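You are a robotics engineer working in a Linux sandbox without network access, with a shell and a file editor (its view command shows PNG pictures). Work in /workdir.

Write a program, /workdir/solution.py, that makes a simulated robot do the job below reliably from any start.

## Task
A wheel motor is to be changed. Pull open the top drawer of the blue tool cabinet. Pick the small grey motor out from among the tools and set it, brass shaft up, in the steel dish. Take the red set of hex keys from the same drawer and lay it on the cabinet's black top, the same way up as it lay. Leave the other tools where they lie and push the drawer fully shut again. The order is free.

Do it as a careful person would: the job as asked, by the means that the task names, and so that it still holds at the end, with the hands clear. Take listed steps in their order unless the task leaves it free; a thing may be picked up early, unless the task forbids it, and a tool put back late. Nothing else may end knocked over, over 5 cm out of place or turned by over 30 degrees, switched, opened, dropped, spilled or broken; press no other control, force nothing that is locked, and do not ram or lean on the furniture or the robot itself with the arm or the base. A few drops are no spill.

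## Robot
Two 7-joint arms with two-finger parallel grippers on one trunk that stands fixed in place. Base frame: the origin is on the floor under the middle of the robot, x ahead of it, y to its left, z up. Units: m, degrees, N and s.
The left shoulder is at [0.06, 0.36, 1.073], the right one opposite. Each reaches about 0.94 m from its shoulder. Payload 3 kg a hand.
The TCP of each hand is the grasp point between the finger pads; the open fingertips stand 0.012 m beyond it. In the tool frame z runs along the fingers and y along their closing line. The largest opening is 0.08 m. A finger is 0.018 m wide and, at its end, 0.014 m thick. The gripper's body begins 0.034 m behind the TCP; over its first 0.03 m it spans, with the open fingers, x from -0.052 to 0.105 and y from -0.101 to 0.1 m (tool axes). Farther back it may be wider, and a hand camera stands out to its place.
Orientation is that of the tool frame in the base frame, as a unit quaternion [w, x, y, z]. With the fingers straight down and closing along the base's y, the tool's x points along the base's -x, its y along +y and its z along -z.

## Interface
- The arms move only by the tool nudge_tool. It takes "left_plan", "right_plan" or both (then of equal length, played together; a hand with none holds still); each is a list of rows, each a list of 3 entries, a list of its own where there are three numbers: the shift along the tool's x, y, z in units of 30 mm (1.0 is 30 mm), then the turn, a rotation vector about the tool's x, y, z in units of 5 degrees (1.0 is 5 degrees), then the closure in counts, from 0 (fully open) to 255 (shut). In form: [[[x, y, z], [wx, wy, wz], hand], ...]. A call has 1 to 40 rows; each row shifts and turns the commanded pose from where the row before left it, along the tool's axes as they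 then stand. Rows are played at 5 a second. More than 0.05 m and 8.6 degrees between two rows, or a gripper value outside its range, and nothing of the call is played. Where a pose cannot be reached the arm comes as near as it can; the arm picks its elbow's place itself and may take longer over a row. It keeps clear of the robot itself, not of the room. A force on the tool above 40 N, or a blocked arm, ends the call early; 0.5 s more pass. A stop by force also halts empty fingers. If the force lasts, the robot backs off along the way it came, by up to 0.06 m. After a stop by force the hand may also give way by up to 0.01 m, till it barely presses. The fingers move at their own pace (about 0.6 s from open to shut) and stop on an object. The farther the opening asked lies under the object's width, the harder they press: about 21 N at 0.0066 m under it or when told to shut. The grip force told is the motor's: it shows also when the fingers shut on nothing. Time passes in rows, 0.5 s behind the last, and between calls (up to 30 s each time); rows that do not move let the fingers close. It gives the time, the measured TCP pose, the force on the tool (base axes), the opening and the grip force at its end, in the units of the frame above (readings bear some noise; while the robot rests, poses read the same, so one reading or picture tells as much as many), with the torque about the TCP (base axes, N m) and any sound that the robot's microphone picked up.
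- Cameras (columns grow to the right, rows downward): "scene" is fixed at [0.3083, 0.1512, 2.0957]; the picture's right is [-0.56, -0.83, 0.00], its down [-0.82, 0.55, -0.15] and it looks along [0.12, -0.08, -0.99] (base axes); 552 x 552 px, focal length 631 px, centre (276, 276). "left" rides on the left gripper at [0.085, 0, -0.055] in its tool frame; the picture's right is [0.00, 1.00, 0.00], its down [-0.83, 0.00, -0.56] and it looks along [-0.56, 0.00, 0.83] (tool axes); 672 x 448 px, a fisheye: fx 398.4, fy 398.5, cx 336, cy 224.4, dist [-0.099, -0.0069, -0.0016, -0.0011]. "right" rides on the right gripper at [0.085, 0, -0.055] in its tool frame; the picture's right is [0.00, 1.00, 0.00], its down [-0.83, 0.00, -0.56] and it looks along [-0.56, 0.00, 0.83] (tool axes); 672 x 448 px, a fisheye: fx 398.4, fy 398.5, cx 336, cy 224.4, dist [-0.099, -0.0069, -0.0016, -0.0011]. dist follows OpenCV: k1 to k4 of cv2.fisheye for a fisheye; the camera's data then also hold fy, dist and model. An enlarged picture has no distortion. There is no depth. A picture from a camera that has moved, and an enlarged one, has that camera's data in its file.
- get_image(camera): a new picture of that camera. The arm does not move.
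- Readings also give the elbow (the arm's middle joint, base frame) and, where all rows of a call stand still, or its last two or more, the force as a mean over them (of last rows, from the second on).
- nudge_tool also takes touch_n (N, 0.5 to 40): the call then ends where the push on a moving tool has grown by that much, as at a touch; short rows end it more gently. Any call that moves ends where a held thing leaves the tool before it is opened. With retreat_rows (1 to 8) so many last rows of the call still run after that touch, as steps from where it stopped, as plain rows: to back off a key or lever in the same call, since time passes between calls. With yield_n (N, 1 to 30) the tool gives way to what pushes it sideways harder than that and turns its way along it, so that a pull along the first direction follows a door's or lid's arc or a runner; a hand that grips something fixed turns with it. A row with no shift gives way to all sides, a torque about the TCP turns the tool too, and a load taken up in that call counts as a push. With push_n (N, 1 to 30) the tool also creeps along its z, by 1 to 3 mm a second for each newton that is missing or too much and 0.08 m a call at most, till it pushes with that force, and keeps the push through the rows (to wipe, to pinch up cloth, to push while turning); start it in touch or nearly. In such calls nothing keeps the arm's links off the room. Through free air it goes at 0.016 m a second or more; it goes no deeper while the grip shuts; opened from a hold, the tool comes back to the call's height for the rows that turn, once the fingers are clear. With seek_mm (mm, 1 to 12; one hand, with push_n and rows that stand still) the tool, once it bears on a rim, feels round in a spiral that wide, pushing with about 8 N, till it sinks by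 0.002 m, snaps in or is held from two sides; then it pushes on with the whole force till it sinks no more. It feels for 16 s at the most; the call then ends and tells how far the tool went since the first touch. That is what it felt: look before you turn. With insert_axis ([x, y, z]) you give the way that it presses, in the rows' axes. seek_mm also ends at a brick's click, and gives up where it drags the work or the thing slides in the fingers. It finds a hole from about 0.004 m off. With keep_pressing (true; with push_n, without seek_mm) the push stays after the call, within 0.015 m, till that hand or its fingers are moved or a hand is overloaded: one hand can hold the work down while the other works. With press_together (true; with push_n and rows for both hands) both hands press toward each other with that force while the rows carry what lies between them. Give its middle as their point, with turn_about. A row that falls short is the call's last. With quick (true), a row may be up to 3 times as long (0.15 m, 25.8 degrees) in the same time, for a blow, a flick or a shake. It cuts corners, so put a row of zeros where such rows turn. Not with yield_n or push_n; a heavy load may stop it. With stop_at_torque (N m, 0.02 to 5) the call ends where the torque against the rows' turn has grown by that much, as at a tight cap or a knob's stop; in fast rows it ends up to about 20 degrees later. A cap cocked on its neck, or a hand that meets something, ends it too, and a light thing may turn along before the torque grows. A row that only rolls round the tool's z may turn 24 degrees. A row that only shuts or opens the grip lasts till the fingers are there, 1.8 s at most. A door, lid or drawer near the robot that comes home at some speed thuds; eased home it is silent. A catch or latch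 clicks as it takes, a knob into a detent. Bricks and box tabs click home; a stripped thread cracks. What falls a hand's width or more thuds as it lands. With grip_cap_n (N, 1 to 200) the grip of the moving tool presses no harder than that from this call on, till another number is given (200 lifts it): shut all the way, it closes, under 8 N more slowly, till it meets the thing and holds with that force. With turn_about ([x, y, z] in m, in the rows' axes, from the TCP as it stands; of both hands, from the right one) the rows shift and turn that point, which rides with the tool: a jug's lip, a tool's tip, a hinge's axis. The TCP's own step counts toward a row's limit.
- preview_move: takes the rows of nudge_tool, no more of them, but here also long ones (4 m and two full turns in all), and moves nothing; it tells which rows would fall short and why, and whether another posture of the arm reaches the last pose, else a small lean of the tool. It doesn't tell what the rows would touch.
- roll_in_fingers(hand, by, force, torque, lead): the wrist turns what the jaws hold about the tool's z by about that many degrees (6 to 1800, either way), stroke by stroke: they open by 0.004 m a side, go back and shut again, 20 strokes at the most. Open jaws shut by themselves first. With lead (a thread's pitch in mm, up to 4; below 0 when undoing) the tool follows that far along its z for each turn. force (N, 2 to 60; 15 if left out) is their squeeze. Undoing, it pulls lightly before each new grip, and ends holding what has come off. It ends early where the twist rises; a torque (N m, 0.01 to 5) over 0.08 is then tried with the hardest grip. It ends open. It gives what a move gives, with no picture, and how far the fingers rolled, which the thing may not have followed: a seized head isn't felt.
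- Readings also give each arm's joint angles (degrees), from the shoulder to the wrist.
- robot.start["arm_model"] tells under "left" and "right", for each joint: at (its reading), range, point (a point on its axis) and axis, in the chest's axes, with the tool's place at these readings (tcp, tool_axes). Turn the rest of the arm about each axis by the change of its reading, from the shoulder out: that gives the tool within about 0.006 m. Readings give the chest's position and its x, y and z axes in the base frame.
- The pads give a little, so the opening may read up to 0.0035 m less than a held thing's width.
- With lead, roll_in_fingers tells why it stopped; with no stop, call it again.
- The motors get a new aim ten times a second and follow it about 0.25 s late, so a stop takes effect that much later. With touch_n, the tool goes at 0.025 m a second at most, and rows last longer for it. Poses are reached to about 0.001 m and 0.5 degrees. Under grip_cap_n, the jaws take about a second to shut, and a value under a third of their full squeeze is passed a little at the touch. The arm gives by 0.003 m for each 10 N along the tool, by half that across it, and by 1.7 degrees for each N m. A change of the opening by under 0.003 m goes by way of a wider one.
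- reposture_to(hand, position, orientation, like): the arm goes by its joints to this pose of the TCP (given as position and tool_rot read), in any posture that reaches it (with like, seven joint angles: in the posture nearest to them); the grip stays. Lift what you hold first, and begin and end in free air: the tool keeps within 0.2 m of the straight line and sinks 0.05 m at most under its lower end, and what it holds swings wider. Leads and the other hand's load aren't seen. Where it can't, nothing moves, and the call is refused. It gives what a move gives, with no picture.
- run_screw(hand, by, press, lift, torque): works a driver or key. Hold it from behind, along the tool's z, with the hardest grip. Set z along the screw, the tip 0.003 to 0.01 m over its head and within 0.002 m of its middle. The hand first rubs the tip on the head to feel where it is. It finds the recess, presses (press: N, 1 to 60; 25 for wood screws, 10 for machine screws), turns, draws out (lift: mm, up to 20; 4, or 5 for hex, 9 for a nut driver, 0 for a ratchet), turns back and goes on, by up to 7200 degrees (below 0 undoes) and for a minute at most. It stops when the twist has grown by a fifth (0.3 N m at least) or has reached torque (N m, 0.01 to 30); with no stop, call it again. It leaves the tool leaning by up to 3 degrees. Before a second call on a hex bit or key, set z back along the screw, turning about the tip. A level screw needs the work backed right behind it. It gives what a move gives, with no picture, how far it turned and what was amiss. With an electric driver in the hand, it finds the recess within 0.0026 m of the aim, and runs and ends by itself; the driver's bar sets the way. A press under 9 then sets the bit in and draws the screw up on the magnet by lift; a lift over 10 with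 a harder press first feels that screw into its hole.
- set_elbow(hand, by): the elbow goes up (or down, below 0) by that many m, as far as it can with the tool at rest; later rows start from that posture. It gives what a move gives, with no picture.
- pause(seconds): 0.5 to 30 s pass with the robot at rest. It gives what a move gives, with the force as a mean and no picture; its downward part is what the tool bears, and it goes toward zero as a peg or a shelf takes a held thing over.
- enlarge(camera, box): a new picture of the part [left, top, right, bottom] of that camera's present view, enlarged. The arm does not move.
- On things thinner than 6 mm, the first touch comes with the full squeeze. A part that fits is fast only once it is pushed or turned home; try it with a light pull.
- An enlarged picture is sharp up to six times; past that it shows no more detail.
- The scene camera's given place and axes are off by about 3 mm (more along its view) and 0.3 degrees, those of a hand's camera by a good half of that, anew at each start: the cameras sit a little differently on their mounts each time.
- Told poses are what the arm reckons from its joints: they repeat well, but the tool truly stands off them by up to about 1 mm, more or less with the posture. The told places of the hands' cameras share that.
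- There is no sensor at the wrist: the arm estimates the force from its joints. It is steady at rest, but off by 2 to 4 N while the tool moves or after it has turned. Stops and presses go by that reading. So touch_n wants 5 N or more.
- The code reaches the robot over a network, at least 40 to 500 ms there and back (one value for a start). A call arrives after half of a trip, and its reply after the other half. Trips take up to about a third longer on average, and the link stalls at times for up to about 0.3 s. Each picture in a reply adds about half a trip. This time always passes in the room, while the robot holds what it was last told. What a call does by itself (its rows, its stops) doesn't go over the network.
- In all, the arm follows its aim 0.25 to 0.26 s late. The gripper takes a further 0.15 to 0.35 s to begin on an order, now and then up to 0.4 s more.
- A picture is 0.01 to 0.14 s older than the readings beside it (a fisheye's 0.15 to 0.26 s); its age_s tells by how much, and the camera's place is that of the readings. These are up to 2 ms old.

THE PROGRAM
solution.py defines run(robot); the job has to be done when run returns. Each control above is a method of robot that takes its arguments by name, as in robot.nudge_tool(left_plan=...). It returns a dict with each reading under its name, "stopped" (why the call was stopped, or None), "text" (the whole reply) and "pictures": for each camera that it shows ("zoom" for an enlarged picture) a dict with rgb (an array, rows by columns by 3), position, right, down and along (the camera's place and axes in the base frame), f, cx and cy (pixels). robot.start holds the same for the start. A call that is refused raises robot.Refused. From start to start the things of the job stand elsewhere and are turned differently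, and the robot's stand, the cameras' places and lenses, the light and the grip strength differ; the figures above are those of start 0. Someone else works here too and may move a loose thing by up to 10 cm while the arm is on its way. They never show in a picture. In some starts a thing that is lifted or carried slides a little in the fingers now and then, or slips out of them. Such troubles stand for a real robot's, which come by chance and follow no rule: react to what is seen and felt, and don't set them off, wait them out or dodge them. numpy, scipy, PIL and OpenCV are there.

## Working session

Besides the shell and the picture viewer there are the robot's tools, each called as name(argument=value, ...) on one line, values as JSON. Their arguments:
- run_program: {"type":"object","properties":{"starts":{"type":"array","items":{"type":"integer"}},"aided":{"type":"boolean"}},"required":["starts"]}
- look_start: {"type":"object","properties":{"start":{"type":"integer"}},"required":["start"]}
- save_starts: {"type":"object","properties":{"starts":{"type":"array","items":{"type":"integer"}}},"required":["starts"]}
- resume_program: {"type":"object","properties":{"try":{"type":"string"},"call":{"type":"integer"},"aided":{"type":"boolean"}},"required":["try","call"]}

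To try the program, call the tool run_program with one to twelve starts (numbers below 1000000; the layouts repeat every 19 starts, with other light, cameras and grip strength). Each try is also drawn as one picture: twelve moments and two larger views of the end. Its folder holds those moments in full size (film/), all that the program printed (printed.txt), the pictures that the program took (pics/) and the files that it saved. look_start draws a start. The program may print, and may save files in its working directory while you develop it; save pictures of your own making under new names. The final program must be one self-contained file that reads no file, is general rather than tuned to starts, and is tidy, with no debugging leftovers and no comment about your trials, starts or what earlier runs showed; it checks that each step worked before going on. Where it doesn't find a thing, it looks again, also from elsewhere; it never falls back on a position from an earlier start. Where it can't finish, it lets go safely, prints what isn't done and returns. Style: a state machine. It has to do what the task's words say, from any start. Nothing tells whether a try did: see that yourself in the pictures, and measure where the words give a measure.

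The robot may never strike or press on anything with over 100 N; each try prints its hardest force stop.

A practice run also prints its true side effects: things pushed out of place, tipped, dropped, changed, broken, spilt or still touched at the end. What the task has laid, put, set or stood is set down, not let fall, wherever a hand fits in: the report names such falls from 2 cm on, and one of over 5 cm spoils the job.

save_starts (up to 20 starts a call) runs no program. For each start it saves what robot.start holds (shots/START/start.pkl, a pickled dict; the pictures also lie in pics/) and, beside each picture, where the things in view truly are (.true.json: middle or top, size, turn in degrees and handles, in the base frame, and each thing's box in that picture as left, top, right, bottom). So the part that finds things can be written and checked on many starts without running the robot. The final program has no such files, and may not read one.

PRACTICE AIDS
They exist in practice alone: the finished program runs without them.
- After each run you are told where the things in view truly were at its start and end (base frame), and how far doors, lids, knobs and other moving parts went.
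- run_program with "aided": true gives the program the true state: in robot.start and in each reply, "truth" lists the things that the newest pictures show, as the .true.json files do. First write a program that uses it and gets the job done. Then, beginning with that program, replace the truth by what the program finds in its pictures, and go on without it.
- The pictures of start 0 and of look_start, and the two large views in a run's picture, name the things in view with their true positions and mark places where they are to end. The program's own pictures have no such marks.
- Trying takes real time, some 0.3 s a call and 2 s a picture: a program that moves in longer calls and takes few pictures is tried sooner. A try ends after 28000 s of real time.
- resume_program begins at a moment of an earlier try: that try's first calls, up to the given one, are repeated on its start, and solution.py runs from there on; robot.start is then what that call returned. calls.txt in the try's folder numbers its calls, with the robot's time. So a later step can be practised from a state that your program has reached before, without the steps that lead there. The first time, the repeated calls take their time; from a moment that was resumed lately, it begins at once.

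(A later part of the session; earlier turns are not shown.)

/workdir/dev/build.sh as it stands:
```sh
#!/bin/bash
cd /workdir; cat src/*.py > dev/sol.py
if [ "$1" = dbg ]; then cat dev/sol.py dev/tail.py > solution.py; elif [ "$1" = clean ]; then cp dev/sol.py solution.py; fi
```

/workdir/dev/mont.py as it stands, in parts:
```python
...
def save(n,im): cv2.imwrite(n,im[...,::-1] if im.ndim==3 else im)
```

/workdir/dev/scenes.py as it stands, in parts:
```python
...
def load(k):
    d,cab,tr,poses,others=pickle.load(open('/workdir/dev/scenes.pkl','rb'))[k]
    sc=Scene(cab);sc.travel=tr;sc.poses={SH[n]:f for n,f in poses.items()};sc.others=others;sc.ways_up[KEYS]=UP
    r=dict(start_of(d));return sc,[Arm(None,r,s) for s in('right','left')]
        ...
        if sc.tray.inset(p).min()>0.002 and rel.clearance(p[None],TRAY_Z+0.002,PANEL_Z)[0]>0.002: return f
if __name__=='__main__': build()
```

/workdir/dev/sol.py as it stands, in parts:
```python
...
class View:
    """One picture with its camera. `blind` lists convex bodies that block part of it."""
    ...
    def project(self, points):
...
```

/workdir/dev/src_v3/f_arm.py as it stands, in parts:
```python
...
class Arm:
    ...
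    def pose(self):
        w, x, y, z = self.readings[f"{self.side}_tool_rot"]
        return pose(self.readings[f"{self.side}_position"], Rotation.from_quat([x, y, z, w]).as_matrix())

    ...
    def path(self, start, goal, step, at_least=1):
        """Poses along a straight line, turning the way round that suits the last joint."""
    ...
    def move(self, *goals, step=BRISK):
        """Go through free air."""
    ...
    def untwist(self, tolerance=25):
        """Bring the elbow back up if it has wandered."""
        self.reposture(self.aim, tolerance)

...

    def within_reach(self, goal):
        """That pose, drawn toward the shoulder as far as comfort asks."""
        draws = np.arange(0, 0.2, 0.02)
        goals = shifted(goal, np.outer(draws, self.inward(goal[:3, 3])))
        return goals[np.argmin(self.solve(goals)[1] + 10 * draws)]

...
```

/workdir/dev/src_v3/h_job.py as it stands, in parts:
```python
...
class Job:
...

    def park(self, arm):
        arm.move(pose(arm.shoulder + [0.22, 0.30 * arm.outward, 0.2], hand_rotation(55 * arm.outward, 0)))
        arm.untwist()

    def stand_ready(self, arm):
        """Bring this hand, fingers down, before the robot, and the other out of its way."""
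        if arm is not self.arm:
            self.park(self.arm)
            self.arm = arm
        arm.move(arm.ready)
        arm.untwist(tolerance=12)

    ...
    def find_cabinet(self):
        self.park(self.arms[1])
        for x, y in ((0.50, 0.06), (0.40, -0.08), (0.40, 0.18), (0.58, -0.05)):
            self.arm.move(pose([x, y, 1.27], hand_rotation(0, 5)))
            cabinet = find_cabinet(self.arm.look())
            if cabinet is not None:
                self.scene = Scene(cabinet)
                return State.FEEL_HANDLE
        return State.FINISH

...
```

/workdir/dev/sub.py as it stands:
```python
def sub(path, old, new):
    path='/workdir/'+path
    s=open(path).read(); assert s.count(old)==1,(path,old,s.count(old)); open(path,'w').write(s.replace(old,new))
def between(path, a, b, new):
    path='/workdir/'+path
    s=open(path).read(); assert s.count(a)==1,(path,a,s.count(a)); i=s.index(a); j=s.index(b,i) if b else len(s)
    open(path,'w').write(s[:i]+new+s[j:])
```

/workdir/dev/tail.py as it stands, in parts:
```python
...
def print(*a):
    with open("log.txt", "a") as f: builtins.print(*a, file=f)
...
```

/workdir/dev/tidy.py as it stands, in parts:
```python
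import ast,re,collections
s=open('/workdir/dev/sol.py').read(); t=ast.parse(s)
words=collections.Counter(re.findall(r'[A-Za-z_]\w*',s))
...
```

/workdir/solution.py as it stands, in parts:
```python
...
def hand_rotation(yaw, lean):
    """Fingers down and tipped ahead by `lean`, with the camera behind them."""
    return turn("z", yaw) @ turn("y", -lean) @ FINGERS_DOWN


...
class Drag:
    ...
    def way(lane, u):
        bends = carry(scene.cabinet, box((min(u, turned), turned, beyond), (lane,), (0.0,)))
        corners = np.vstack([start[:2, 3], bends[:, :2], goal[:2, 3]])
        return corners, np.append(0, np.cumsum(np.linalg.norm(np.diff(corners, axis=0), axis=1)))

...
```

```bash
cd /workdir && grep -n "== take" -A13 runs/037_start76/log.txt | grep -v get_image | cut -c1-200 | sed 's/ J \[[^]]*\]//' | head -66; grep "grasp:" runs/037_start76/log.txt | sed -n 2,6p; grep -n "== set_down" -A7 runs/037_start63/log.txt | cut -c1-200 | sed 's/ J \[[^]]*\]//' | head -20
```

```text
72:== take
73-    #62 151s nudge l n4 [0.4821, 0.0299, 0.9522] ypr 6 -10 -0 F [0.0, -2.7, 1.7] op 0.08 0.0  
75-    #65 154s nudge l n1 [0.4816, 0.0293, 0.9522] ypr 6 -10 -0 F [0.8, -1.8, 0.9] op 0.0611 0.0  
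76-    #66 158s nudge l n19 T6 [0.4826, 0.0292, 0.8765] ypr 6 -10 -0 F [-0.6, -1.0, 0.3] op 0.0611 0.0  
77-    #67 160s nudge l n1 [0.4825, 0.0293, 0.8767] ypr 6 -10 0 F [-0.6, 0.6, -0.7] op 0.0455 41.5  
78-    #68 161s nudge l n4 [0.482, 0.0293, 0.8957] ypr 6 -10 0 F [3.1, -0.2, -1.4] op 0.0455 41.1  
79-        TRUE spare w [0.479, 0.028, 0.884] yaw -84.0 tilt 0 in hand [ 1. -1. 12.]
80-== carry
81-    #69 164s nudge l n17 [0.4859, 0.0709, 1.0002] ypr 30 -10 0 F [0.4, 0.3, -0.1] op 0.0 28.5 STOP stopped in row 8 (left hand): the held thing left the tool; the comm
82-        TRUE spare w [0.481, 0.032, 0.865] yaw -85.0 tilt 0 FROM [0.479, 0.028, 0.884]
83-CARRY: the left hand did not get there (stopped in row 8 (left hand): the held thing left the tool; the commanded pose is now the measured one)
84-== recover
85-    #72 168s nudge l n6 [0.4857, 0.07, 1.1502] ypr 30 -10 0 F [1.7, 0.3, 0.3] op 0.0 27.6  
--
102:== take
103-    #85 195s nudge l n4 [0.4828, 0.0331, 0.9518] ypr 4 -10 0 F [-0.2, 0.0, -1.3] op 0.08 0.0  
105-    #88 198s nudge l n1 [0.4829, 0.0331, 0.9517] ypr 4 -10 0 F [0.5, -0.5, -1.4] op 0.0611 0.0  
106-    #89 203s nudge l n19 T6 [0.4836, 0.0327, 0.876] ypr 4 -10 0 F [-0.8, 1.8, 0.8] op 0.0611 0.1  
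107-    #90 205s nudge l n1 [0.4835, 0.0328, 0.8761] ypr 4 -10 -0 F [-1.2, 0.2, 4.2] op 0.0454 41.0  
108-    #91 206s nudge l n4 [0.4832, 0.033, 0.8963] ypr 5 -10 -0 F [-1.2, 1.0, -0.4] op 0.0454 40.8  
109-        TRUE spare w [0.481, 0.032, 0.885] yaw -85.0 tilt 0 in hand [ 0. -1. 12.]
110-== carry
111-    #92 208s nudge l n16 [0.4835, 0.0815, 1.0003] ypr 22 -10 0 F [-0.1, 1.8, 1.5] op 0.0 28.9 STOP stopped in row 8 (left hand): the held thing left the tool; the comm
112-        TRUE spare w [0.481, 0.031, 0.865] yaw -84.0 tilt 0 FROM [0.481, 0.032, 0.885]
113-CARRY: the left hand did not get there (stopped in row 8 (left hand): the held thing left the tool; the commanded pose is now the measured one)
114-== recover
115-    #95 213s nudge l n6 [0.4838, 0.0804, 1.1501] ypr 22 -10 0 F [0.4, 1.4, 1.9] op 0.0 28.2  
--
132:== take
133-    #108 240s nudge l n4 [0.4805, 0.0313, 0.9524] ypr 6 -10 0 F [-1.1, 1.6, 2.9] op 0.0798 0.0  
135-    #111 243s nudge l n1 [0.4804, 0.0313, 0.9525] ypr 6 -10 0 F [-1.0, 2.2, 3.4] op 0.0608 0.1  
136-    #112 247s nudge l n19 T6 [0.4811, 0.0315, 0.876] ypr 7 -10 -0 F [0.5, -0.8, -0.9] op 0.0608 0.1  
137-    #113 249s nudge l n1 [0.481, 0.0313, 0.8765] ypr 7 -10 0 F [-0.4, -0.2, -2.1] op 0.0455 40.6  
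138-    #114 250s nudge l n4 [0.4807, 0.0317, 0.8968] ypr 7 -10 0 F [0.7, -0.6, -3.4] op 0.0455 40.9  
139-        TRUE spare w [0.48, 0.031, 0.885] yaw -84.0 tilt 0 in hand [-1. -1. 12.]
140-== carry
141-    #115 253s nudge l n16 [0.4824, 0.0902, 1.0012] ypr 26 -10 0 F [1.0, -2.1, -0.9] op 0.0 28.7 STOP stopped in row 8 (left hand): the held thing left the tool; the c
142-        TRUE spare w [0.476, 0.029, 0.865] yaw -79.0 tilt 0 FROM [0.48, 0.031, 0.885]
143-CARRY: the left hand did not get there (stopped in row 8 (left hand): the held thing left the tool; the commanded pose is now the measured one)
144-== recover
145-    #118 258s nudge l n6 [0.4826, 0.0885, 1.1497] ypr 26 -10 0 F [0.6, 1.0, -1.6] op 0.0 28.2  
--
162:== take
163-    #131 287s nudge l n5 [0.4846, 0.0326, 0.9444] ypr -169 -0 -0 F [-0.5, 0.2, -2.3] op 0.08 0.1  
165-    #134 290s nudge l n1 [0.4843, 0.0326, 0.9442] ypr -169 -0 -0 F [-1.7, -0.4, -3.2] op 0.0611 0.1  
166-    #135 295s nudge l n19 T6 [0.4848, 0.0328, 0.8683] ypr -168 0 -0 F [0.5, -0.5, -1.6] op 0.0611 0.0  
167-        TRUE spare w [0.52, 0.085, 0.865] yaw -78.0 tilt 0 FROM [0.476, 0.029, 0.865]
168-    #136 296s nudge l n1 [0.4848, 0.0328, 0.8684] ypr -168 0 -0 F [0.5, -0.5, -1.2] op 0.0 32.1  
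169-    #137 298s nudge l n1 [0.4848, 0.0328, 0.8684] ypr -168 0 -0 F [1.1, -0.8, -0.9] op 0.0604 0.1  
170-TAKE: the fingers did not close on the motor
171-== recover
172-    #139 302s nudge l n11 [0.4841, 0.0331, 1.1505] ypr -168 0 -0 F [0.7, -0.5, -0.4] op 0.0604 0.0  
173-== survey
174-    #140 307s nudge l n22 [0.4478, 0.0568, 1.1997] ypr 0 -20 0 F [0.9, -1.2, 0.3] op 0.08 0.1  
--
189:== take
190-    #152 338s nudge l n5 [0.5219, 0.0867, 0.949] ypr -178 -10 0 F [-1.6, -0.6, 0.3] op 0.08 0.1  
192-    #155 341s nudge l n1 [0.5221, 0.0867, 0.9478] ypr -178 -10 0 F [0.0, -0.9, 0.0] op 0.064 0.1  
193-    #156 346s nudge l n19 T6 [0.5221, 0.0864, 0.8733] ypr -178 -10 0 F [0.1, 0.2, 1.5] op 0.064 0.1  
194-    #157 348s nudge l n1 [0.5223, 0.0867, 0.8732] ypr -178 -10 -0 F [-0.2, -1.1, 1.0] op 0.0455 40.6  
195-    #158 350s nudge l n4 [0.5221, 0.0869, 0.8926] ypr -178 -10 -0 F [0.5, 0.7, -0.7] op 0.0455 40.4  
196-        TRUE spare w [0.521, 0.086, 0.884] yaw -87.0 tilt 0 in hand [-3.  1.  8.]
197-== carry
198-    #159 354s nudge l n16 [0.754, 0.2074, 1.038] ypr -165 -10 -0 F [-1.8, 1.2, 0.5] op 0.0452 39.4  
199-        TRUE spare w [0.753, 0.207, 1.027] yaw -75.0 tilt 4 in hand [-3.  0. 11.]
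200-  place: [0.754 0.208 0.992] cost 0.1
  grasp: motor left cost 0.9 [0.482 0.03  0.877] w 0.0455 op 0.060 hold [0.001 0.    0.012]
  grasp: motor left cost 0.9 [0.482 0.032 0.877] w 0.0455 op 0.060 hold [ 0.001 -0.     0.012]
  grasp: motor left cost 0.8 [0.483 0.033 0.877] w 0.0455 op 0.060 hold [0.001 0.    0.012]
  grasp: motor left cost 1.5 [0.482 0.031 0.877] w 0.0455 op 0.060 hold [0.001 0.    0.012]
  grasp: motor left cost 1.5 [0.48  0.031 0.877] w 0.0455 op 0.060 hold [-0.002 -0.     0.012]
58:== set_down
59-    #45 92s nudge r n1 [0.7273, -0.2372, 1.0336] ypr 165 -10 0 F [-0.9, 0.9, -2.4] op 0.0358 29.7  
60-    #46 95s nudge r n22 T6 [0.7281, -0.2369, 0.9958] ypr 165 -10 0 F [-1.0, -1.2, -0.2] op 0.0355 29.1 STOP stopped in row 13 (right hand): the force on the tool c
61-        TRUE hex key [0.726, -0.236, 0.974] yaw -15.0 tilt 0 in hand [-6. -0. 21.]
62-    #47 96s nudge r n2 [0.7271, -0.238, 1.0341] ypr 165 -10 0 F [-1.6, 0.8, -0.6] op 0.0355 29.1  
63-        TRUE hex key [0.725, -0.237, 1.012] yaw -15.0 tilt 0 in hand [-6. -0. 21.]
64-== align
65-    #49 get_image {'camera': 'right'}
--
68:== set_down
69-    #50 98s nudge r n1 [0.7335, -0.2384, 1.054] ypr 166 -5 -0 F [-2.5, -2.4, -1.0] op 0.0355 29.5  
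70-        TRUE hex key [0.73, -0.237, 1.033] yaw -14.0 tilt 5 in hand [-6. -0. 21.]
71-    #51 103s nudge r n22 T6 [0.7345, -0.2378, 0.9995] ypr 166 -5 -0 F [4.2, 3.0, -2.6] op 0.0355 29.0 STOP stopped in row 18 (right hand): the force on the tool cha
72-        TRUE hex key [0.731, -0.237, 0.978] yaw -14.0 tilt 4 in hand [-6.  0. 21.]
73-    #52 104s nudge r n1 [0.7345, -0.2378, 0.9997] ypr 166 -5 -0 F [2.7, 1.7, -1.8] op 0.0475 0.0  
74-        TRUE hex key [0.732, -0.237, 0.974] yaw -14.0 tilt 0 in hand [-5. -0. 25.]
75-    #53 106s nudge r n5 [0.7346, -0.2377, 1.0241] ypr 166 -5 -0 F [1.4, 2.3, -1.4] op 0.0475 0.1  
--
140:== set_down
141-    #104 214s nudge l n1 [0.8433, 0.0964, 1.037] ypr 180 -20 -0 F [-0.4, -0.9, 0.1] op 0.0457 29.3  
```

```bash
cd /workdir && cat > dev/slipstat.py <<'E'
import glob,re,collections
rows=[]
for f in sorted(glob.glob('runs/0[123]*_start*/log.txt')):
    t=open(f).read()
    if 'TUMBLE' in t: continue
    for blk in t.split('== take')[1:]:
        blk=blk.split('== survey')[0]
        if '== carry' not in blk: continue
        m=re.findall(r'TRUE (spare w|hex key).*tilt (\d+) in hand \[\s*(\S+)\s+(\S+)\s+(\S+?)\s*\]',blk.split('== set_down')[0])
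        if not m or int(m[0][1])>10: continue
        slip=re.search(r'n(\d+).*stopped in row (\d+) [^\n]*held thing left',blk)
        rows.append((f.split('/')[1],m[0][0],float(m[0][4]),bool(slip),slip and int(slip[2]),float(m[-1][4])-float(m[0][4])))
for part in('spare w','hex key'):
    for lo,hi in((-9,6),(6,10),(10,13.5),(13.5,40)):
        r=[x for x in rows if x[1]==part and lo<=x[2]<hi]
        print(part,lo,hi,len(r),'slips',sum(x[3] for x in r),'rows',sorted(x[4] for x in r if x[3]),'slides',sorted(int(x[5]) for x in r if x[5]>=3 and not x[3]))
print([ (x[0][1:3]+x[0][9:],int(x[2]),x[3]) for x in rows if x[1]=='spare w' and x[2]>=10])
E
python dev/slipstat.py
```

```text
spare w -9 6 28 slips 4 rows [7, 7, 7, 9] slides []
spare w 6 10 44 slips 9 rows [7, 7, 9, 14, 16, 21, 29, 31, 36] slides [3, 3, 3, 4, 6]
spare w 10 13.5 25 slips 6 rows [7, 8, 8, 8, 11, 15] slides [3, 8]
spare w 13.5 40 9 slips 3 rows [8, 11, 18] slides []
hex key -9 6 43 slips 6 rows [7, 7, 8, 14, 15, 17] slides []
hex key 6 10 21 slips 2 rows [7, 8] slides [4, 5]
hex key 10 13.5 8 slips 1 rows [2] slides []
hex key 13.5 40 22 slips 2 rows [6, 8] slides []
[('132', 14, False), ('134', 15, False), ('1418', 11, False), ('145', 11, True), ('145', 10, False), ('1611', 10, False), ('1613', 11, False), ('1614', 10, False), ('1719', 13, False), ('1721', 12, False), ('1723', 15, False), ('1724', 11, False), ('1725', 10, False), ('1729', 16, True), ('1729', 12, True), ('1729', 15, True), ('1729', 11, False), ('1832', 10, False), ('1837', 10, False), ('1838', 12, True), ('1842', 15, False), ('2253', 11, False), ('2756', 10, False), ('2757', 12, False), ('2759', 16, True), ('2759', 10, False), ('2761', 15, False), ('2762', 12, False), ('2870', 10, False), ('3763', 10, False), ('3776', 12, True), ('3776',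 12, True), ('3776', 12, True), ('3778', 26, False)]
```

```bash
cd /workdir && python - <<'E'
import sys; sys.path.insert(0,'dev')
from sub import *
between('src/h_job.py', '    def park(self, arm):', '    def stand_ready', '')
sub('src/h_job.py', '''            self.park(self.arm)
            self.arm = arm''', '''            self.arm.park()
            self.arm = arm''')
sub('src/h_job.py', 'self.park(self.arms[1])', 'self.arms[1].park()')
sub('src/h_job.py', 'self.park(self.arm)', 'self.arm.park()')
sub('src/f_arm.py', '    def within_reach(self, goal):', '''    def park(self):
        """Go aside, out of the other arm's way."""
        self.move(pose(self.shoulder + [0.22, 0.30 * self.outward, 0.2], hand_rotation(55 * self.outward, 0)))
        self.untwist()

    def within_reach(self, goal):''')
E
dev/build.sh clean; python dev/tidy.py; grep -n -i "truth\|pickle\|open(\|start [0-9]\|trial\|debug\|TODO\|earlier run" solution.py | head; grep -c "print(" solution.py; ls runs | sed 's/.*start//' | sort -n | uniq | tail -12 | tr '\n' ' '; ls shots | sort -n | tail -3; md5sum solution.py
```

```text
once: ['__post_init__']
long [] trail []
1653
407:        trials = [(size * shift, turn_by(size * spin)) for shift, spin in moves for size in (step, -step)]
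410:            for shift, spin in trials:
411:                trial = judge(shape, patches, pose(best.pose[:3, 3] + shift, spin @ best.pose[:3, :3]))
412:                if trial.score > best.score:
413:                    best = trial
4
68 69 70 71 72 73 74 75 76 77 78 88 36
37
38
18ac57fd1eb5355085dfab743cbeb98a  solution.py
```

```bash
cd /workdir && sed -i 's/\btrials\b/changes/g; s/\btrial\b/changed/g' src/c_vision.py && dev/build.sh clean && python dev/tidy.py && md5sum solution.py
```

```text
once: ['__post_init__']
long [] trail []
1653
cb5aca9ae55461bc3537acd3b887338a  solution.py
```

run_program(starts=[79,80,81,83,84,85,86,87,89,101])

```text
start 79: the program ran to its end; ended at 316 s after 146 calls; force stops 0; side effects: none; picture: runs/038_start79/film.png
truly, at the start (base frame, m): top tool cabinet drawer middle [0.761, 0.05, 0.872], slid to 0.0 (shut 0.0, open 0.375); weigh dish top [0.807, 0.019, 0.971], turned 18.0 degrees; tool cabinet top top [0.86, 0.05, 0.96], turned -90.0 degrees; ring binder middle [0.92, 0.33, 1.119], turned -90.0 degrees; weighing dish middle [0.807, 0.019, 0.977], turned 18.0 degrees; solder reel middle [0.95, -0.15, 0.972], turned 180.0 degrees
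truly, at the end (base frame, m): top tool cabinet drawer middle [0.761, 0.05, 0.872], slid to -0.0 (shut 0.0, open 0.375); spare wheel motor middle [0.807, 0.02, 0.984], turned 106.0 degrees; weigh dish top [0.807, 0.019, 0.971], turned 18.0 degrees; hex key set middle [0.725, -0.191, 0.974], turned -15.0 degrees; tool cabinet top top [0.86, 0.05, 0.96], turned -90.0 degrees
truly, parts that move: top tool cabinet drawer slides from 0 (shut) to 375 (open) mm: 0 at the start, 0 to 359.3 on the way, -0 at the end; second tool cabinet drawer slides from 0 (shut) to 375 (open) mm: 0 at the start, 0 to 0 on the way, 0 at the end; third tool cabinet drawer slides from 0 (shut) to 375 (open) mm: 0 at the start, 0 to 0 on the way, 0 at the end; fourth tool cabinet drawer slides from 0 (shut) to 375 (open) mm: 0 at the start, 0 to 0 on the way, 0 at the end; motor shaft turns from 0 (shut) to 360 (open) degrees: -0 at the start, -0 to -0 on the way, -0 at the end

start 80: the program ran to its end; ended at 575 s after 238 calls; force stops 0; side effects: none; picture: runs/038_start80/film.png
truly, at the start (base frame, m): top tool cabinet drawer middle [0.761, 0.05, 0.872], slid to 0.0 (shut 0.0, open 0.375); weigh dish top [0.707, 0.099, 0.971], turned 54.0 degrees; tool cabinet top top [0.86, 0.05, 0.96], turned -90.0 degrees; ring binder middle [0.92, 0.33, 1.119], turned -90.0 degrees; weighing dish middle [0.707, 0.099, 0.977], turned 54.0 degrees; solder reel middle [0.95, -0.15, 0.972], turned 180.0 degrees
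truly, at the end (base frame, m): top tool cabinet drawer middle [0.761, 0.05, 0.872], slid to -0.0 (shut 0.0, open 0.375); spare wheel motor middle [0.709, 0.097, 0.984], turned -30.0 degrees; weigh dish top [0.707, 0.099, 0.971], turned 54.0 degrees; hex key set middle [0.729, -0.19, 0.974], turned -15.0 degrees; tool cabinet top top [0.86, 0.05, 0.96], turned -90.0 degrees
truly, parts that move: top tool cabinet drawer slides from 0 (shut) to 375 (open) mm: 0 at the start, 0 to 359.9 on the way, -0 at the end; second tool cabinet drawer slides from 0 (shut) to 375 (open) mm: 0 at the start, 0 to 0 on the way, 0 at the end; third tool cabinet drawer slides from 0 (shut) to 375 (open) mm: 0 at the start, 0 to 0 on the way, 0 at the end; fourth tool cabinet drawer slides from 0 (shut) to 375 (open) mm: 0 at the start, 0 to 0 on the way, 0 at the end; motor shaft turns from 0 (shut) to 360 (open) degrees: 0 at the start, 0 to 0 on the way, 0 at the end
CARRY: the right hand did not get there (stopped in row 8 (right hand): the held thing left the tool; the commanded pose is now the measured one)
CARRY: the right hand did not get there (stopped in row 15 (right hand): the held thing left the tool; the commanded pose is now the measured one)

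start 81: the program ran to its end; ended at 336 s after 143 calls; force stops 0; side effects: none; picture: runs/038_start81/film.png
truly, at the start (base frame, m): top tool cabinet drawer middle [0.711, 0.0, 0.872], slid to 0.0 (shut 0.0, open 0.375); weigh dish top [0.686, 0.115, 0.971], turned 33.0 degrees; tool cabinet top top [0.81, 0.0, 0.96], turned -90.0 degrees; weighing dish middle [0.686, 0.115, 0.977], turned 33.0 degrees; ring binder middle [0.87, 0.28, 1.119], turned -90.0 degrees
truly, at the end (base frame, m): top tool cabinet drawer middle [0.711, 0.0, 0.872], slid to -0.0 (shut 0.0, open 0.375); spare wheel motor middle [0.682, 0.115, 0.984], turned -166.0 degrees; weigh dish top [0.686, 0.115, 0.971], turned 33.0 degrees; hex key set middle [0.679, -0.069, 0.974], turned -15.0 degrees; tool cabinet top top [0.81, 0.0, 0.96], turned -90.0 degrees
truly, parts that move: top tool cabinet drawer slides from 0 (shut) to 375 (open) mm: 0 at the start, 0 to 359.6 on the way, -0 at the end; second tool cabinet drawer slides from 0 (shut) to 375 (open) mm: 0 at the start, 0 to 0 on the way, 0 at the end; third tool cabinet drawer slides from 0 (shut) to 375 (open) mm: 0 at the start, 0 to 0 on the way, 0 at the end; fourth tool cabinet drawer slides from 0 (shut) to 375 (open) mm: 0 at the start, 0 to 0 on the way, 0 at the end; motor shaft turns from 0 (shut) to 360 (open) degrees: -0 at the start, -0 to -0 on the way, 0 at the end

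start 83: the program ran to its end; ended at 366 s after 177 calls; force stops 0; side effects: none; picture: runs/038_start83/film.png
truly, at the start (base frame, m): top tool cabinet drawer middle [0.761, 0.0, 0.872], slid to 0.0 (shut 0.0, open 0.375); weigh dish top [0.743, 0.023, 0.971], turned -105.0 degrees; tool cabinet top top [0.86, 0.0, 0.96], turned -90.0 degrees; weighing dish middle [0.743, 0.023, 0.977], turned -105.0 degrees; ring binder middle [0.92, 0.28, 1.119], turned -90.0 degrees
truly, at the end (base frame, m): top tool cabinet drawer middle [0.761, 0.0, 0.872], slid to -0.0 (shut 0.0, open 0.375); spare wheel motor middle [0.742, 0.023, 0.984], turned -44.0 degrees; weigh dish top [0.743, 0.023, 0.971], turned -105.0 degrees; hex key set middle [0.727, -0.239, 0.974], turned -165.0 degrees; tool cabinet top top [0.86, 0.0, 0.96], turned -90.0 degrees
truly, parts that move: top tool cabinet drawer slides from 0 (shut) to 375 (open) mm: 0 at the start, 0 to 361.2 on the way, -0 at the end; second tool cabinet drawer slides from 0 (shut) to 375 (open) mm: 0 at the start, 0 to 0 on the way, 0 at the end; third tool cabinet drawer slides from 0 (shut) to 375 (open) mm: 0 at the start, 0 to 0 on the way, 0 at the end; fourth tool cabinet drawer slides from 0 (shut) to 375 (open) mm: 0 at the start, 0 to 0 on the way, 0 at the end; motor shaft turns from 0 (shut) to 360 (open) degrees: -0 at the start, -0 to -0 on the way, 0 at the end
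TAKE: the hex key set is barely held
RECOVER: the right hand did not get there (stopped in row 1 (right hand): the held thing left the tool; the commanded pose is now the measured one)

start 84: the program ran to its end; ended at 305 s after 133 calls; force stops 0; side effects: none; picture: runs/038_start84/film.png
truly, at the start (base frame, m): top tool cabinet drawer middle [0.711, 0.05, 0.872], slid to 0.0 (shut 0.0, open 0.375); weigh dish top [0.791, 0.074, 0.971], turned -172.0 degrees; tool cabinet top top [0.81, 0.05, 0.96], turned -90.0 degrees; ring binder middle [0.87, 0.33, 1.119], turned -90.0 degrees; weighing dish middle [0.791, 0.074, 0.977], turned -172.0 degrees; solder reel middle [0.9, -0.15, 0.972], turned 180.0 degrees; solder reel middle [0.95, -0.22, 0.972], turned 180.0 degrees
truly, at the end (base frame, m): top tool cabinet drawer middle [0.711, 0.05, 0.872], slid to -0.0 (shut 0.0, open 0.375); spare wheel motor middle [0.793, 0.075, 0.984], turned 75.0 degrees; weigh dish top [0.791, 0.074, 0.971], turned -172.0 degrees; hex key set middle [0.679, -0.193, 0.974], turned -30.0 degrees; tool cabinet top top [0.81, 0.05, 0.96], turned -90.0 degrees
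truly, parts that move: top tool cabinet drawer slides from 0 (shut) to 375 (open) mm: 0 at the start, 0 to 358.3 on the way, -0 at the end; second tool cabinet drawer slides from 0 (shut) to 375 (open) mm: 0 at the start, 0 to 0 on the way, 0 at the end; third tool cabinet drawer slides from 0 (shut) to 375 (open) mm: 0 at the start, 0 to 0 on the way, 0 at the end; fourth tool cabinet drawer slides from 0 (shut) to 375 (open) mm: 0 at the start, 0 to 0 on the way, 0 at the end; motor shaft turns from 0 (shut) to 360 (open) degrees: -0 at the start, -0 to -0 on the way, 0 at the end

start 85: the program ran to its end; ended at 303 s after 132 calls; force stops 0; side effects: none; picture: runs/038_start85/film.png
truly, at the start (base frame, m): top tool cabinet drawer middle [0.761, 0.1, 0.872], slid to 0.0 (shut 0.0, open 0.375); weigh dish top [0.726, 0.176, 0.971], turned -69.0 degrees; tool cabinet top top [0.86, 0.1, 0.96], turned -90.0 degrees; weighing dish middle [0.726, 0.176, 0.977], turned -69.0 degrees
truly, at the end (base frame, m): top tool cabinet drawer middle [0.761, 0.1, 0.872], slid to -0.0 (shut 0.0, open 0.375); spare wheel motor middle [0.725, 0.174, 0.984], turned 60.0 degrees; weigh dish top [0.726, 0.176, 0.971], turned -69.0 degrees; hex key set middle [0.726, -0.14, 0.974], turned 0.0 degrees; tool cabinet top top [0.86, 0.1, 0.96], turned -90.0 degrees
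truly, parts that move: top tool cabinet drawer slides from 0 (shut) to 375 (open) mm: 0 at the start, 0 to 360.3 on the way, -0 at the end; second tool cabinet drawer slides from 0 (shut) to 375 (open) mm: 0 at the start, 0 to 0 on the way, 0 at the end; third tool cabinet drawer slides from 0 (shut) to 375 (open) mm: 0 at the start, 0 to 0 on the way, 0 at the end; fourth tool cabinet drawer slides from 0 (shut) to 375 (open) mm: 0 at the start, 0 to 0 on the way, 0 at the end; motor shaft turns from 0 (shut) to 360 (open) degrees: -0 at the start, -0 to -0 on the way, -0 at the end

start 86: the program ran to its end; ended at 347 s after 134 calls; force stops 0; side effects: none; picture: runs/038_start86/film.png
truly, at the start (base frame, m): top tool cabinet drawer middle [0.761, 0.1, 0.872], slid to 0.0 (shut 0.0, open 0.375); weigh dish top [0.849, 0.04, 0.971], turned -76.0 degrees; tool cabinet top top [0.86, 0.1, 0.96], turned -90.0 degrees; weighing dish middle [0.849, 0.04, 0.977], turned -76.0 degrees; ring binder middle [0.92, 0.38, 1.119], turned -90.0 degrees
truly, at the end (base frame, m): top tool cabinet drawer middle [0.761, 0.1, 0.872], slid to -0.0 (shut 0.0, open 0.375); spare wheel motor middle [0.851, 0.04, 0.984], turned -90.0 degrees; weigh dish top [0.849, 0.04, 0.971], turned -76.0 degrees; hex key set middle [0.729, 0.178, 0.974], turned -165.0 degrees; tool cabinet top top [0.86, 0.1, 0.96], turned -90.0 degrees
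truly, parts that move: top tool cabinet drawer slides from 0 (shut) to 375 (open) mm: 0 at the start, 0 to 360.1 on the way, -0 at the end; second tool cabinet drawer slides from 0 (shut) to 375 (open) mm: 0 at the start, 0 to 0 on the way, 0 at the end; third tool cabinet drawer slides from 0 (shut) to 375 (open) mm: 0 at the start, 0 to 0 on the way, 0 at the end; fourth tool cabinet drawer slides from 0 (shut) to 375 (open) mm: 0 at the start, 0 to 0 on the way, 0 at the end; motor shaft turns from 0 (shut) to 360 (open) degrees: -0 at the start, -0 to -0 on the way, -0 at the end

start 87: the program ran to its end; ended at 354 s after 153 calls; force stops 0; side effects: none; picture: runs/038_start87/film.png
truly, at the start (base frame, m): top tool cabinet drawer middle [0.761, 0.0, 0.872], slid to 0.0 (shut 0.0, open 0.375); weigh dish top [0.858, 0.1, 0.971], turned -154.0 degrees; tool cabinet top top [0.86, 0.0, 0.96], turned -90.0 degrees; ring binder middle [0.92, 0.28, 1.119], turned -90.0 degrees; weighing dish middle [0.858, 0.1, 0.977], turned -154.0 degrees
truly, at the end (base frame, m): top tool cabinet drawer middle [0.761, 0.0, 0.872], slid to -0.0 (shut 0.0, open 0.375); spare wheel motor middle [0.859, 0.098, 0.984], turned 90.0 degrees; weigh dish top [0.858, 0.1, 0.971], turned -154.0 degrees; hex key set middle [0.725, -0.236, 0.974], turned 165.0 degrees; tool cabinet top top [0.86, 0.0, 0.96], turned -90.0 degrees
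truly, parts that move: top tool cabinet drawer slides from 0 (shut) to 375 (open) mm: 0 at the start, 0 to 360.1 on the way, -0 at the end; second tool cabinet drawer slides from 0 (shut) to 375 (open) mm: 0 at the start, 0 to 0 on the way, 0 at the end; third tool cabinet drawer slides from 0 (shut) to 375 (open) mm: 0 at the start, 0 to 0 on the way, 0 at the end; fourth tool cabinet drawer slides from 0 (shut) to 375 (open) mm: 0 at the start, 0 to 0 on the way, 0 at the end; motor shaft turns from 0 (shut) to 360 (open) degrees: -0 at the start, -0 to -0 on the way, 0 at the end

start 89: the program ran to its end; ended at 274 s after 121 calls; force stops 0; side effects: none; picture: runs/038_start89/film.png
truly, at the start (base frame, m): top tool cabinet drawer middle [0.711, 0.05, 0.872], slid to 0.0 (shut 0.0, open 0.375); weigh dish top [0.653, -0.006, 0.971], turned -19.0 degrees; tool cabinet top top [0.81, 0.05, 0.96], turned -90.0 degrees; weighing dish middle [0.653, -0.006, 0.977], turned -19.0 degrees; ring binder middle [0.87, 0.33, 1.119], turned -90.0 degrees; solder reel middle [0.9, -0.15, 0.972], turned 180.0 degrees; solder reel middle [0.95, -0.22, 0.972], turned 180.0 degrees; parts bin middle [0.845, -0.5, 0.862], turned -90.0 degrees; nut middle [0.802, -0.516, 0.807], turned -5.0 degrees; nut middle [0.843, -0.477, 0.807], turned -80.0 degrees
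truly, at the end (base frame, m): top tool cabinet drawer middle [0.711, 0.05, 0.872], slid to -0.0 (shut 0.0, open 0.375); spare wheel motor middle [0.651, -0.006, 0.984], turned -120.0 degrees; weigh dish top [0.653, -0.006, 0.971], turned -19.0 degrees; hex key set middle [0.677, -0.195, 0.974], turned 165.0 degrees; tool cabinet top top [0.81, 0.05, 0.96], turned -90.0 degrees
truly, parts that move: top tool cabinet drawer slides from 0 (shut) to 375 (open) mm: 0 at the start, 0 to 359.4 on the way, -0 at the end; second tool cabinet drawer slides from 0 (shut) to 375 (open) mm: 0 at the start, 0 to 0 on the way, 0 at the end; third tool cabinet drawer slides from 0 (shut) to 375 (open) mm: 0 at the start, 0 to 0 on the way, 0 at the end; fourth tool cabinet drawer slides from 0 (shut) to 375 (open) mm: 0 at the start, 0 to 0 on the way, 0 at the end; motor shaft turns from 0 (shut) to 360 (open) degrees: 0 at the start, 0 to 0 on the way, 0 at the end

start 101: the program ran to its end; ended at 629 s after 260 calls; force stops 0; side effects: none; picture: runs/038_start101/film.png
truly, at the start (base frame, m): top tool cabinet drawer middle [0.761, 0.0, 0.872], slid to 0.0 (shut 0.0, open 0.375); weigh dish top [0.848, 0.097, 0.971], turned 94.0 degrees; tool cabinet top top [0.86, 0.0, 0.96], turned -90.0 degrees
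truly, at the end (base frame, m): top tool cabinet drawer middle [0.761, 0.0, 0.872], slid to -0.0 (shut 0.0, open 0.375); spare wheel motor middle [0.849, 0.098, 0.984], turned 90.0 degrees; weigh dish top [0.848, 0.097, 0.971], turned 94.0 degrees; hex key set middle [0.73, -0.237, 0.974], turned 165.0 degrees; tool cabinet top top [0.86, 0.0, 0.96], turned -90.0 degrees
truly, parts that move: top tool cabinet drawer slides from 0 (shut) to 375 (open) mm: 0 at the start, 0 to 360.8 on the way, -0 at the end; second tool cabinet drawer slides from 0 (shut) to 375 (open) mm: 0 at the start, 0 to 0 on the way, 0 at the end; third tool cabinet drawer slides from 0 (shut) to 375 (open) mm: 0 at the start, 0 to 0 on the way, 0 at the end; fourth tool cabinet drawer slides from 0 (shut) to 375 (open) mm: 0 at the start, 0 to 0 on the way, 0 at the end; motor shaft turns from 0 (shut) to 360 (open) degrees: 0 at the start, 0 to 0 on the way, 0 at the end
CARRY: the right hand did not get there (stopped in row 17 (right hand): the held thing left the tool; the commanded pose is now the measured one)
TAKE: the hex key set is no longer there
```

```bash
cd /workdir; for d in runs/038*; do echo "$d: $(cut -c1-110 $d/printed.txt | tr '\n' '|')"; done
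```

```text
runs/038_start101: CARRY: the right hand did not get there (stopped in row 17 (right hand): the held thing left the tool; the com|TAKE: the hex key set is no longer there|
runs/038_start79: 
runs/038_start80: CARRY: the right hand did not get there (stopped in row 8 (right hand): the held thing left the tool; the comm|CARRY: the right hand did not get there (stopped in row 15 (right hand): the held thing left the tool; the com|
runs/038_start81: 
runs/038_start83: TAKE: the hex key set is barely held|RECOVER: the right hand did not get there (stopped in row 1 (right hand): the held thing left the tool; the co|
runs/038_start84: 
runs/038_start85: 
runs/038_start86: 
runs/038_start87: 
runs/038_start89: 
```

```bash
cd /workdir && ls runs/038_start83 runs/038_start83/pics | tail -12 | tr '\n' ' '; cat > dev/ends.py <<'E'
import sys,glob,json,re;sys.path.insert(0,'/workdir/dev')
from sol import *
from PIL import Image
def ends(run,T):
    tiles=[]
    for k,(m,h) in T.items():
        f=sorted(g for g in glob.glob(f'/workdir/runs/{run}_start{k}/pics/*.png') if 'scene' not in g)[-1]
        cam=json.load(open(f[:-4]+'.json'));cam['rgb']=np.array(Image.open(f).convert('RGB'));v=View(cam,np.ones(3));col=[]
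        for p,z in((m,0.984),(h,0.974)):
            x,y=v.project(np.array([*p,z]));c=cv2.resize(cv2.getRectSubPix(cam['rgb'],(150,150),(float(x),float(y))),(240,240),interpolation=cv2.INTER_CUBIC)
            cv2.putText(c,str(k),(4,20),0,0.7,(0,255,255),2);col.append(c)
        tiles.append(np.vstack(col))
    n=(len(tiles)+1)//2
    tiles+=[tiles[0]*0]*(2*n-len(tiles))
    Image.fromarray(np.vstack([np.hstack(tiles[:n]),np.hstack(tiles[n:])])).save('/workdir/dev/ends.png')
if __name__=='__main__':
    ends('038',{79:((.807,.02),(.725,-.191)),80:((.709,.097),(.729,-.19)),81:((.682,.115),(.679,-.069)),83:((.742,.023),(.727,-.239)),84:((.793,.075),(.679,-.193)),85:((.725,.174),(.726,-.14)),86:((.851,.04),(.729,.178)),87:((.859,.098),(.725,-.236)),89:((.651,-.006),(.677,-.195)),101:((.849,.098),(.73,-.237))})
E
python dev/ends.py
```

```text
171_right.json 171_right.png 179_right.json 179_right.png 188_right.json 188_right.png 191_right.json 191_right.png 194_right.json 194_right.png 208_right.json 208_right.png 
```

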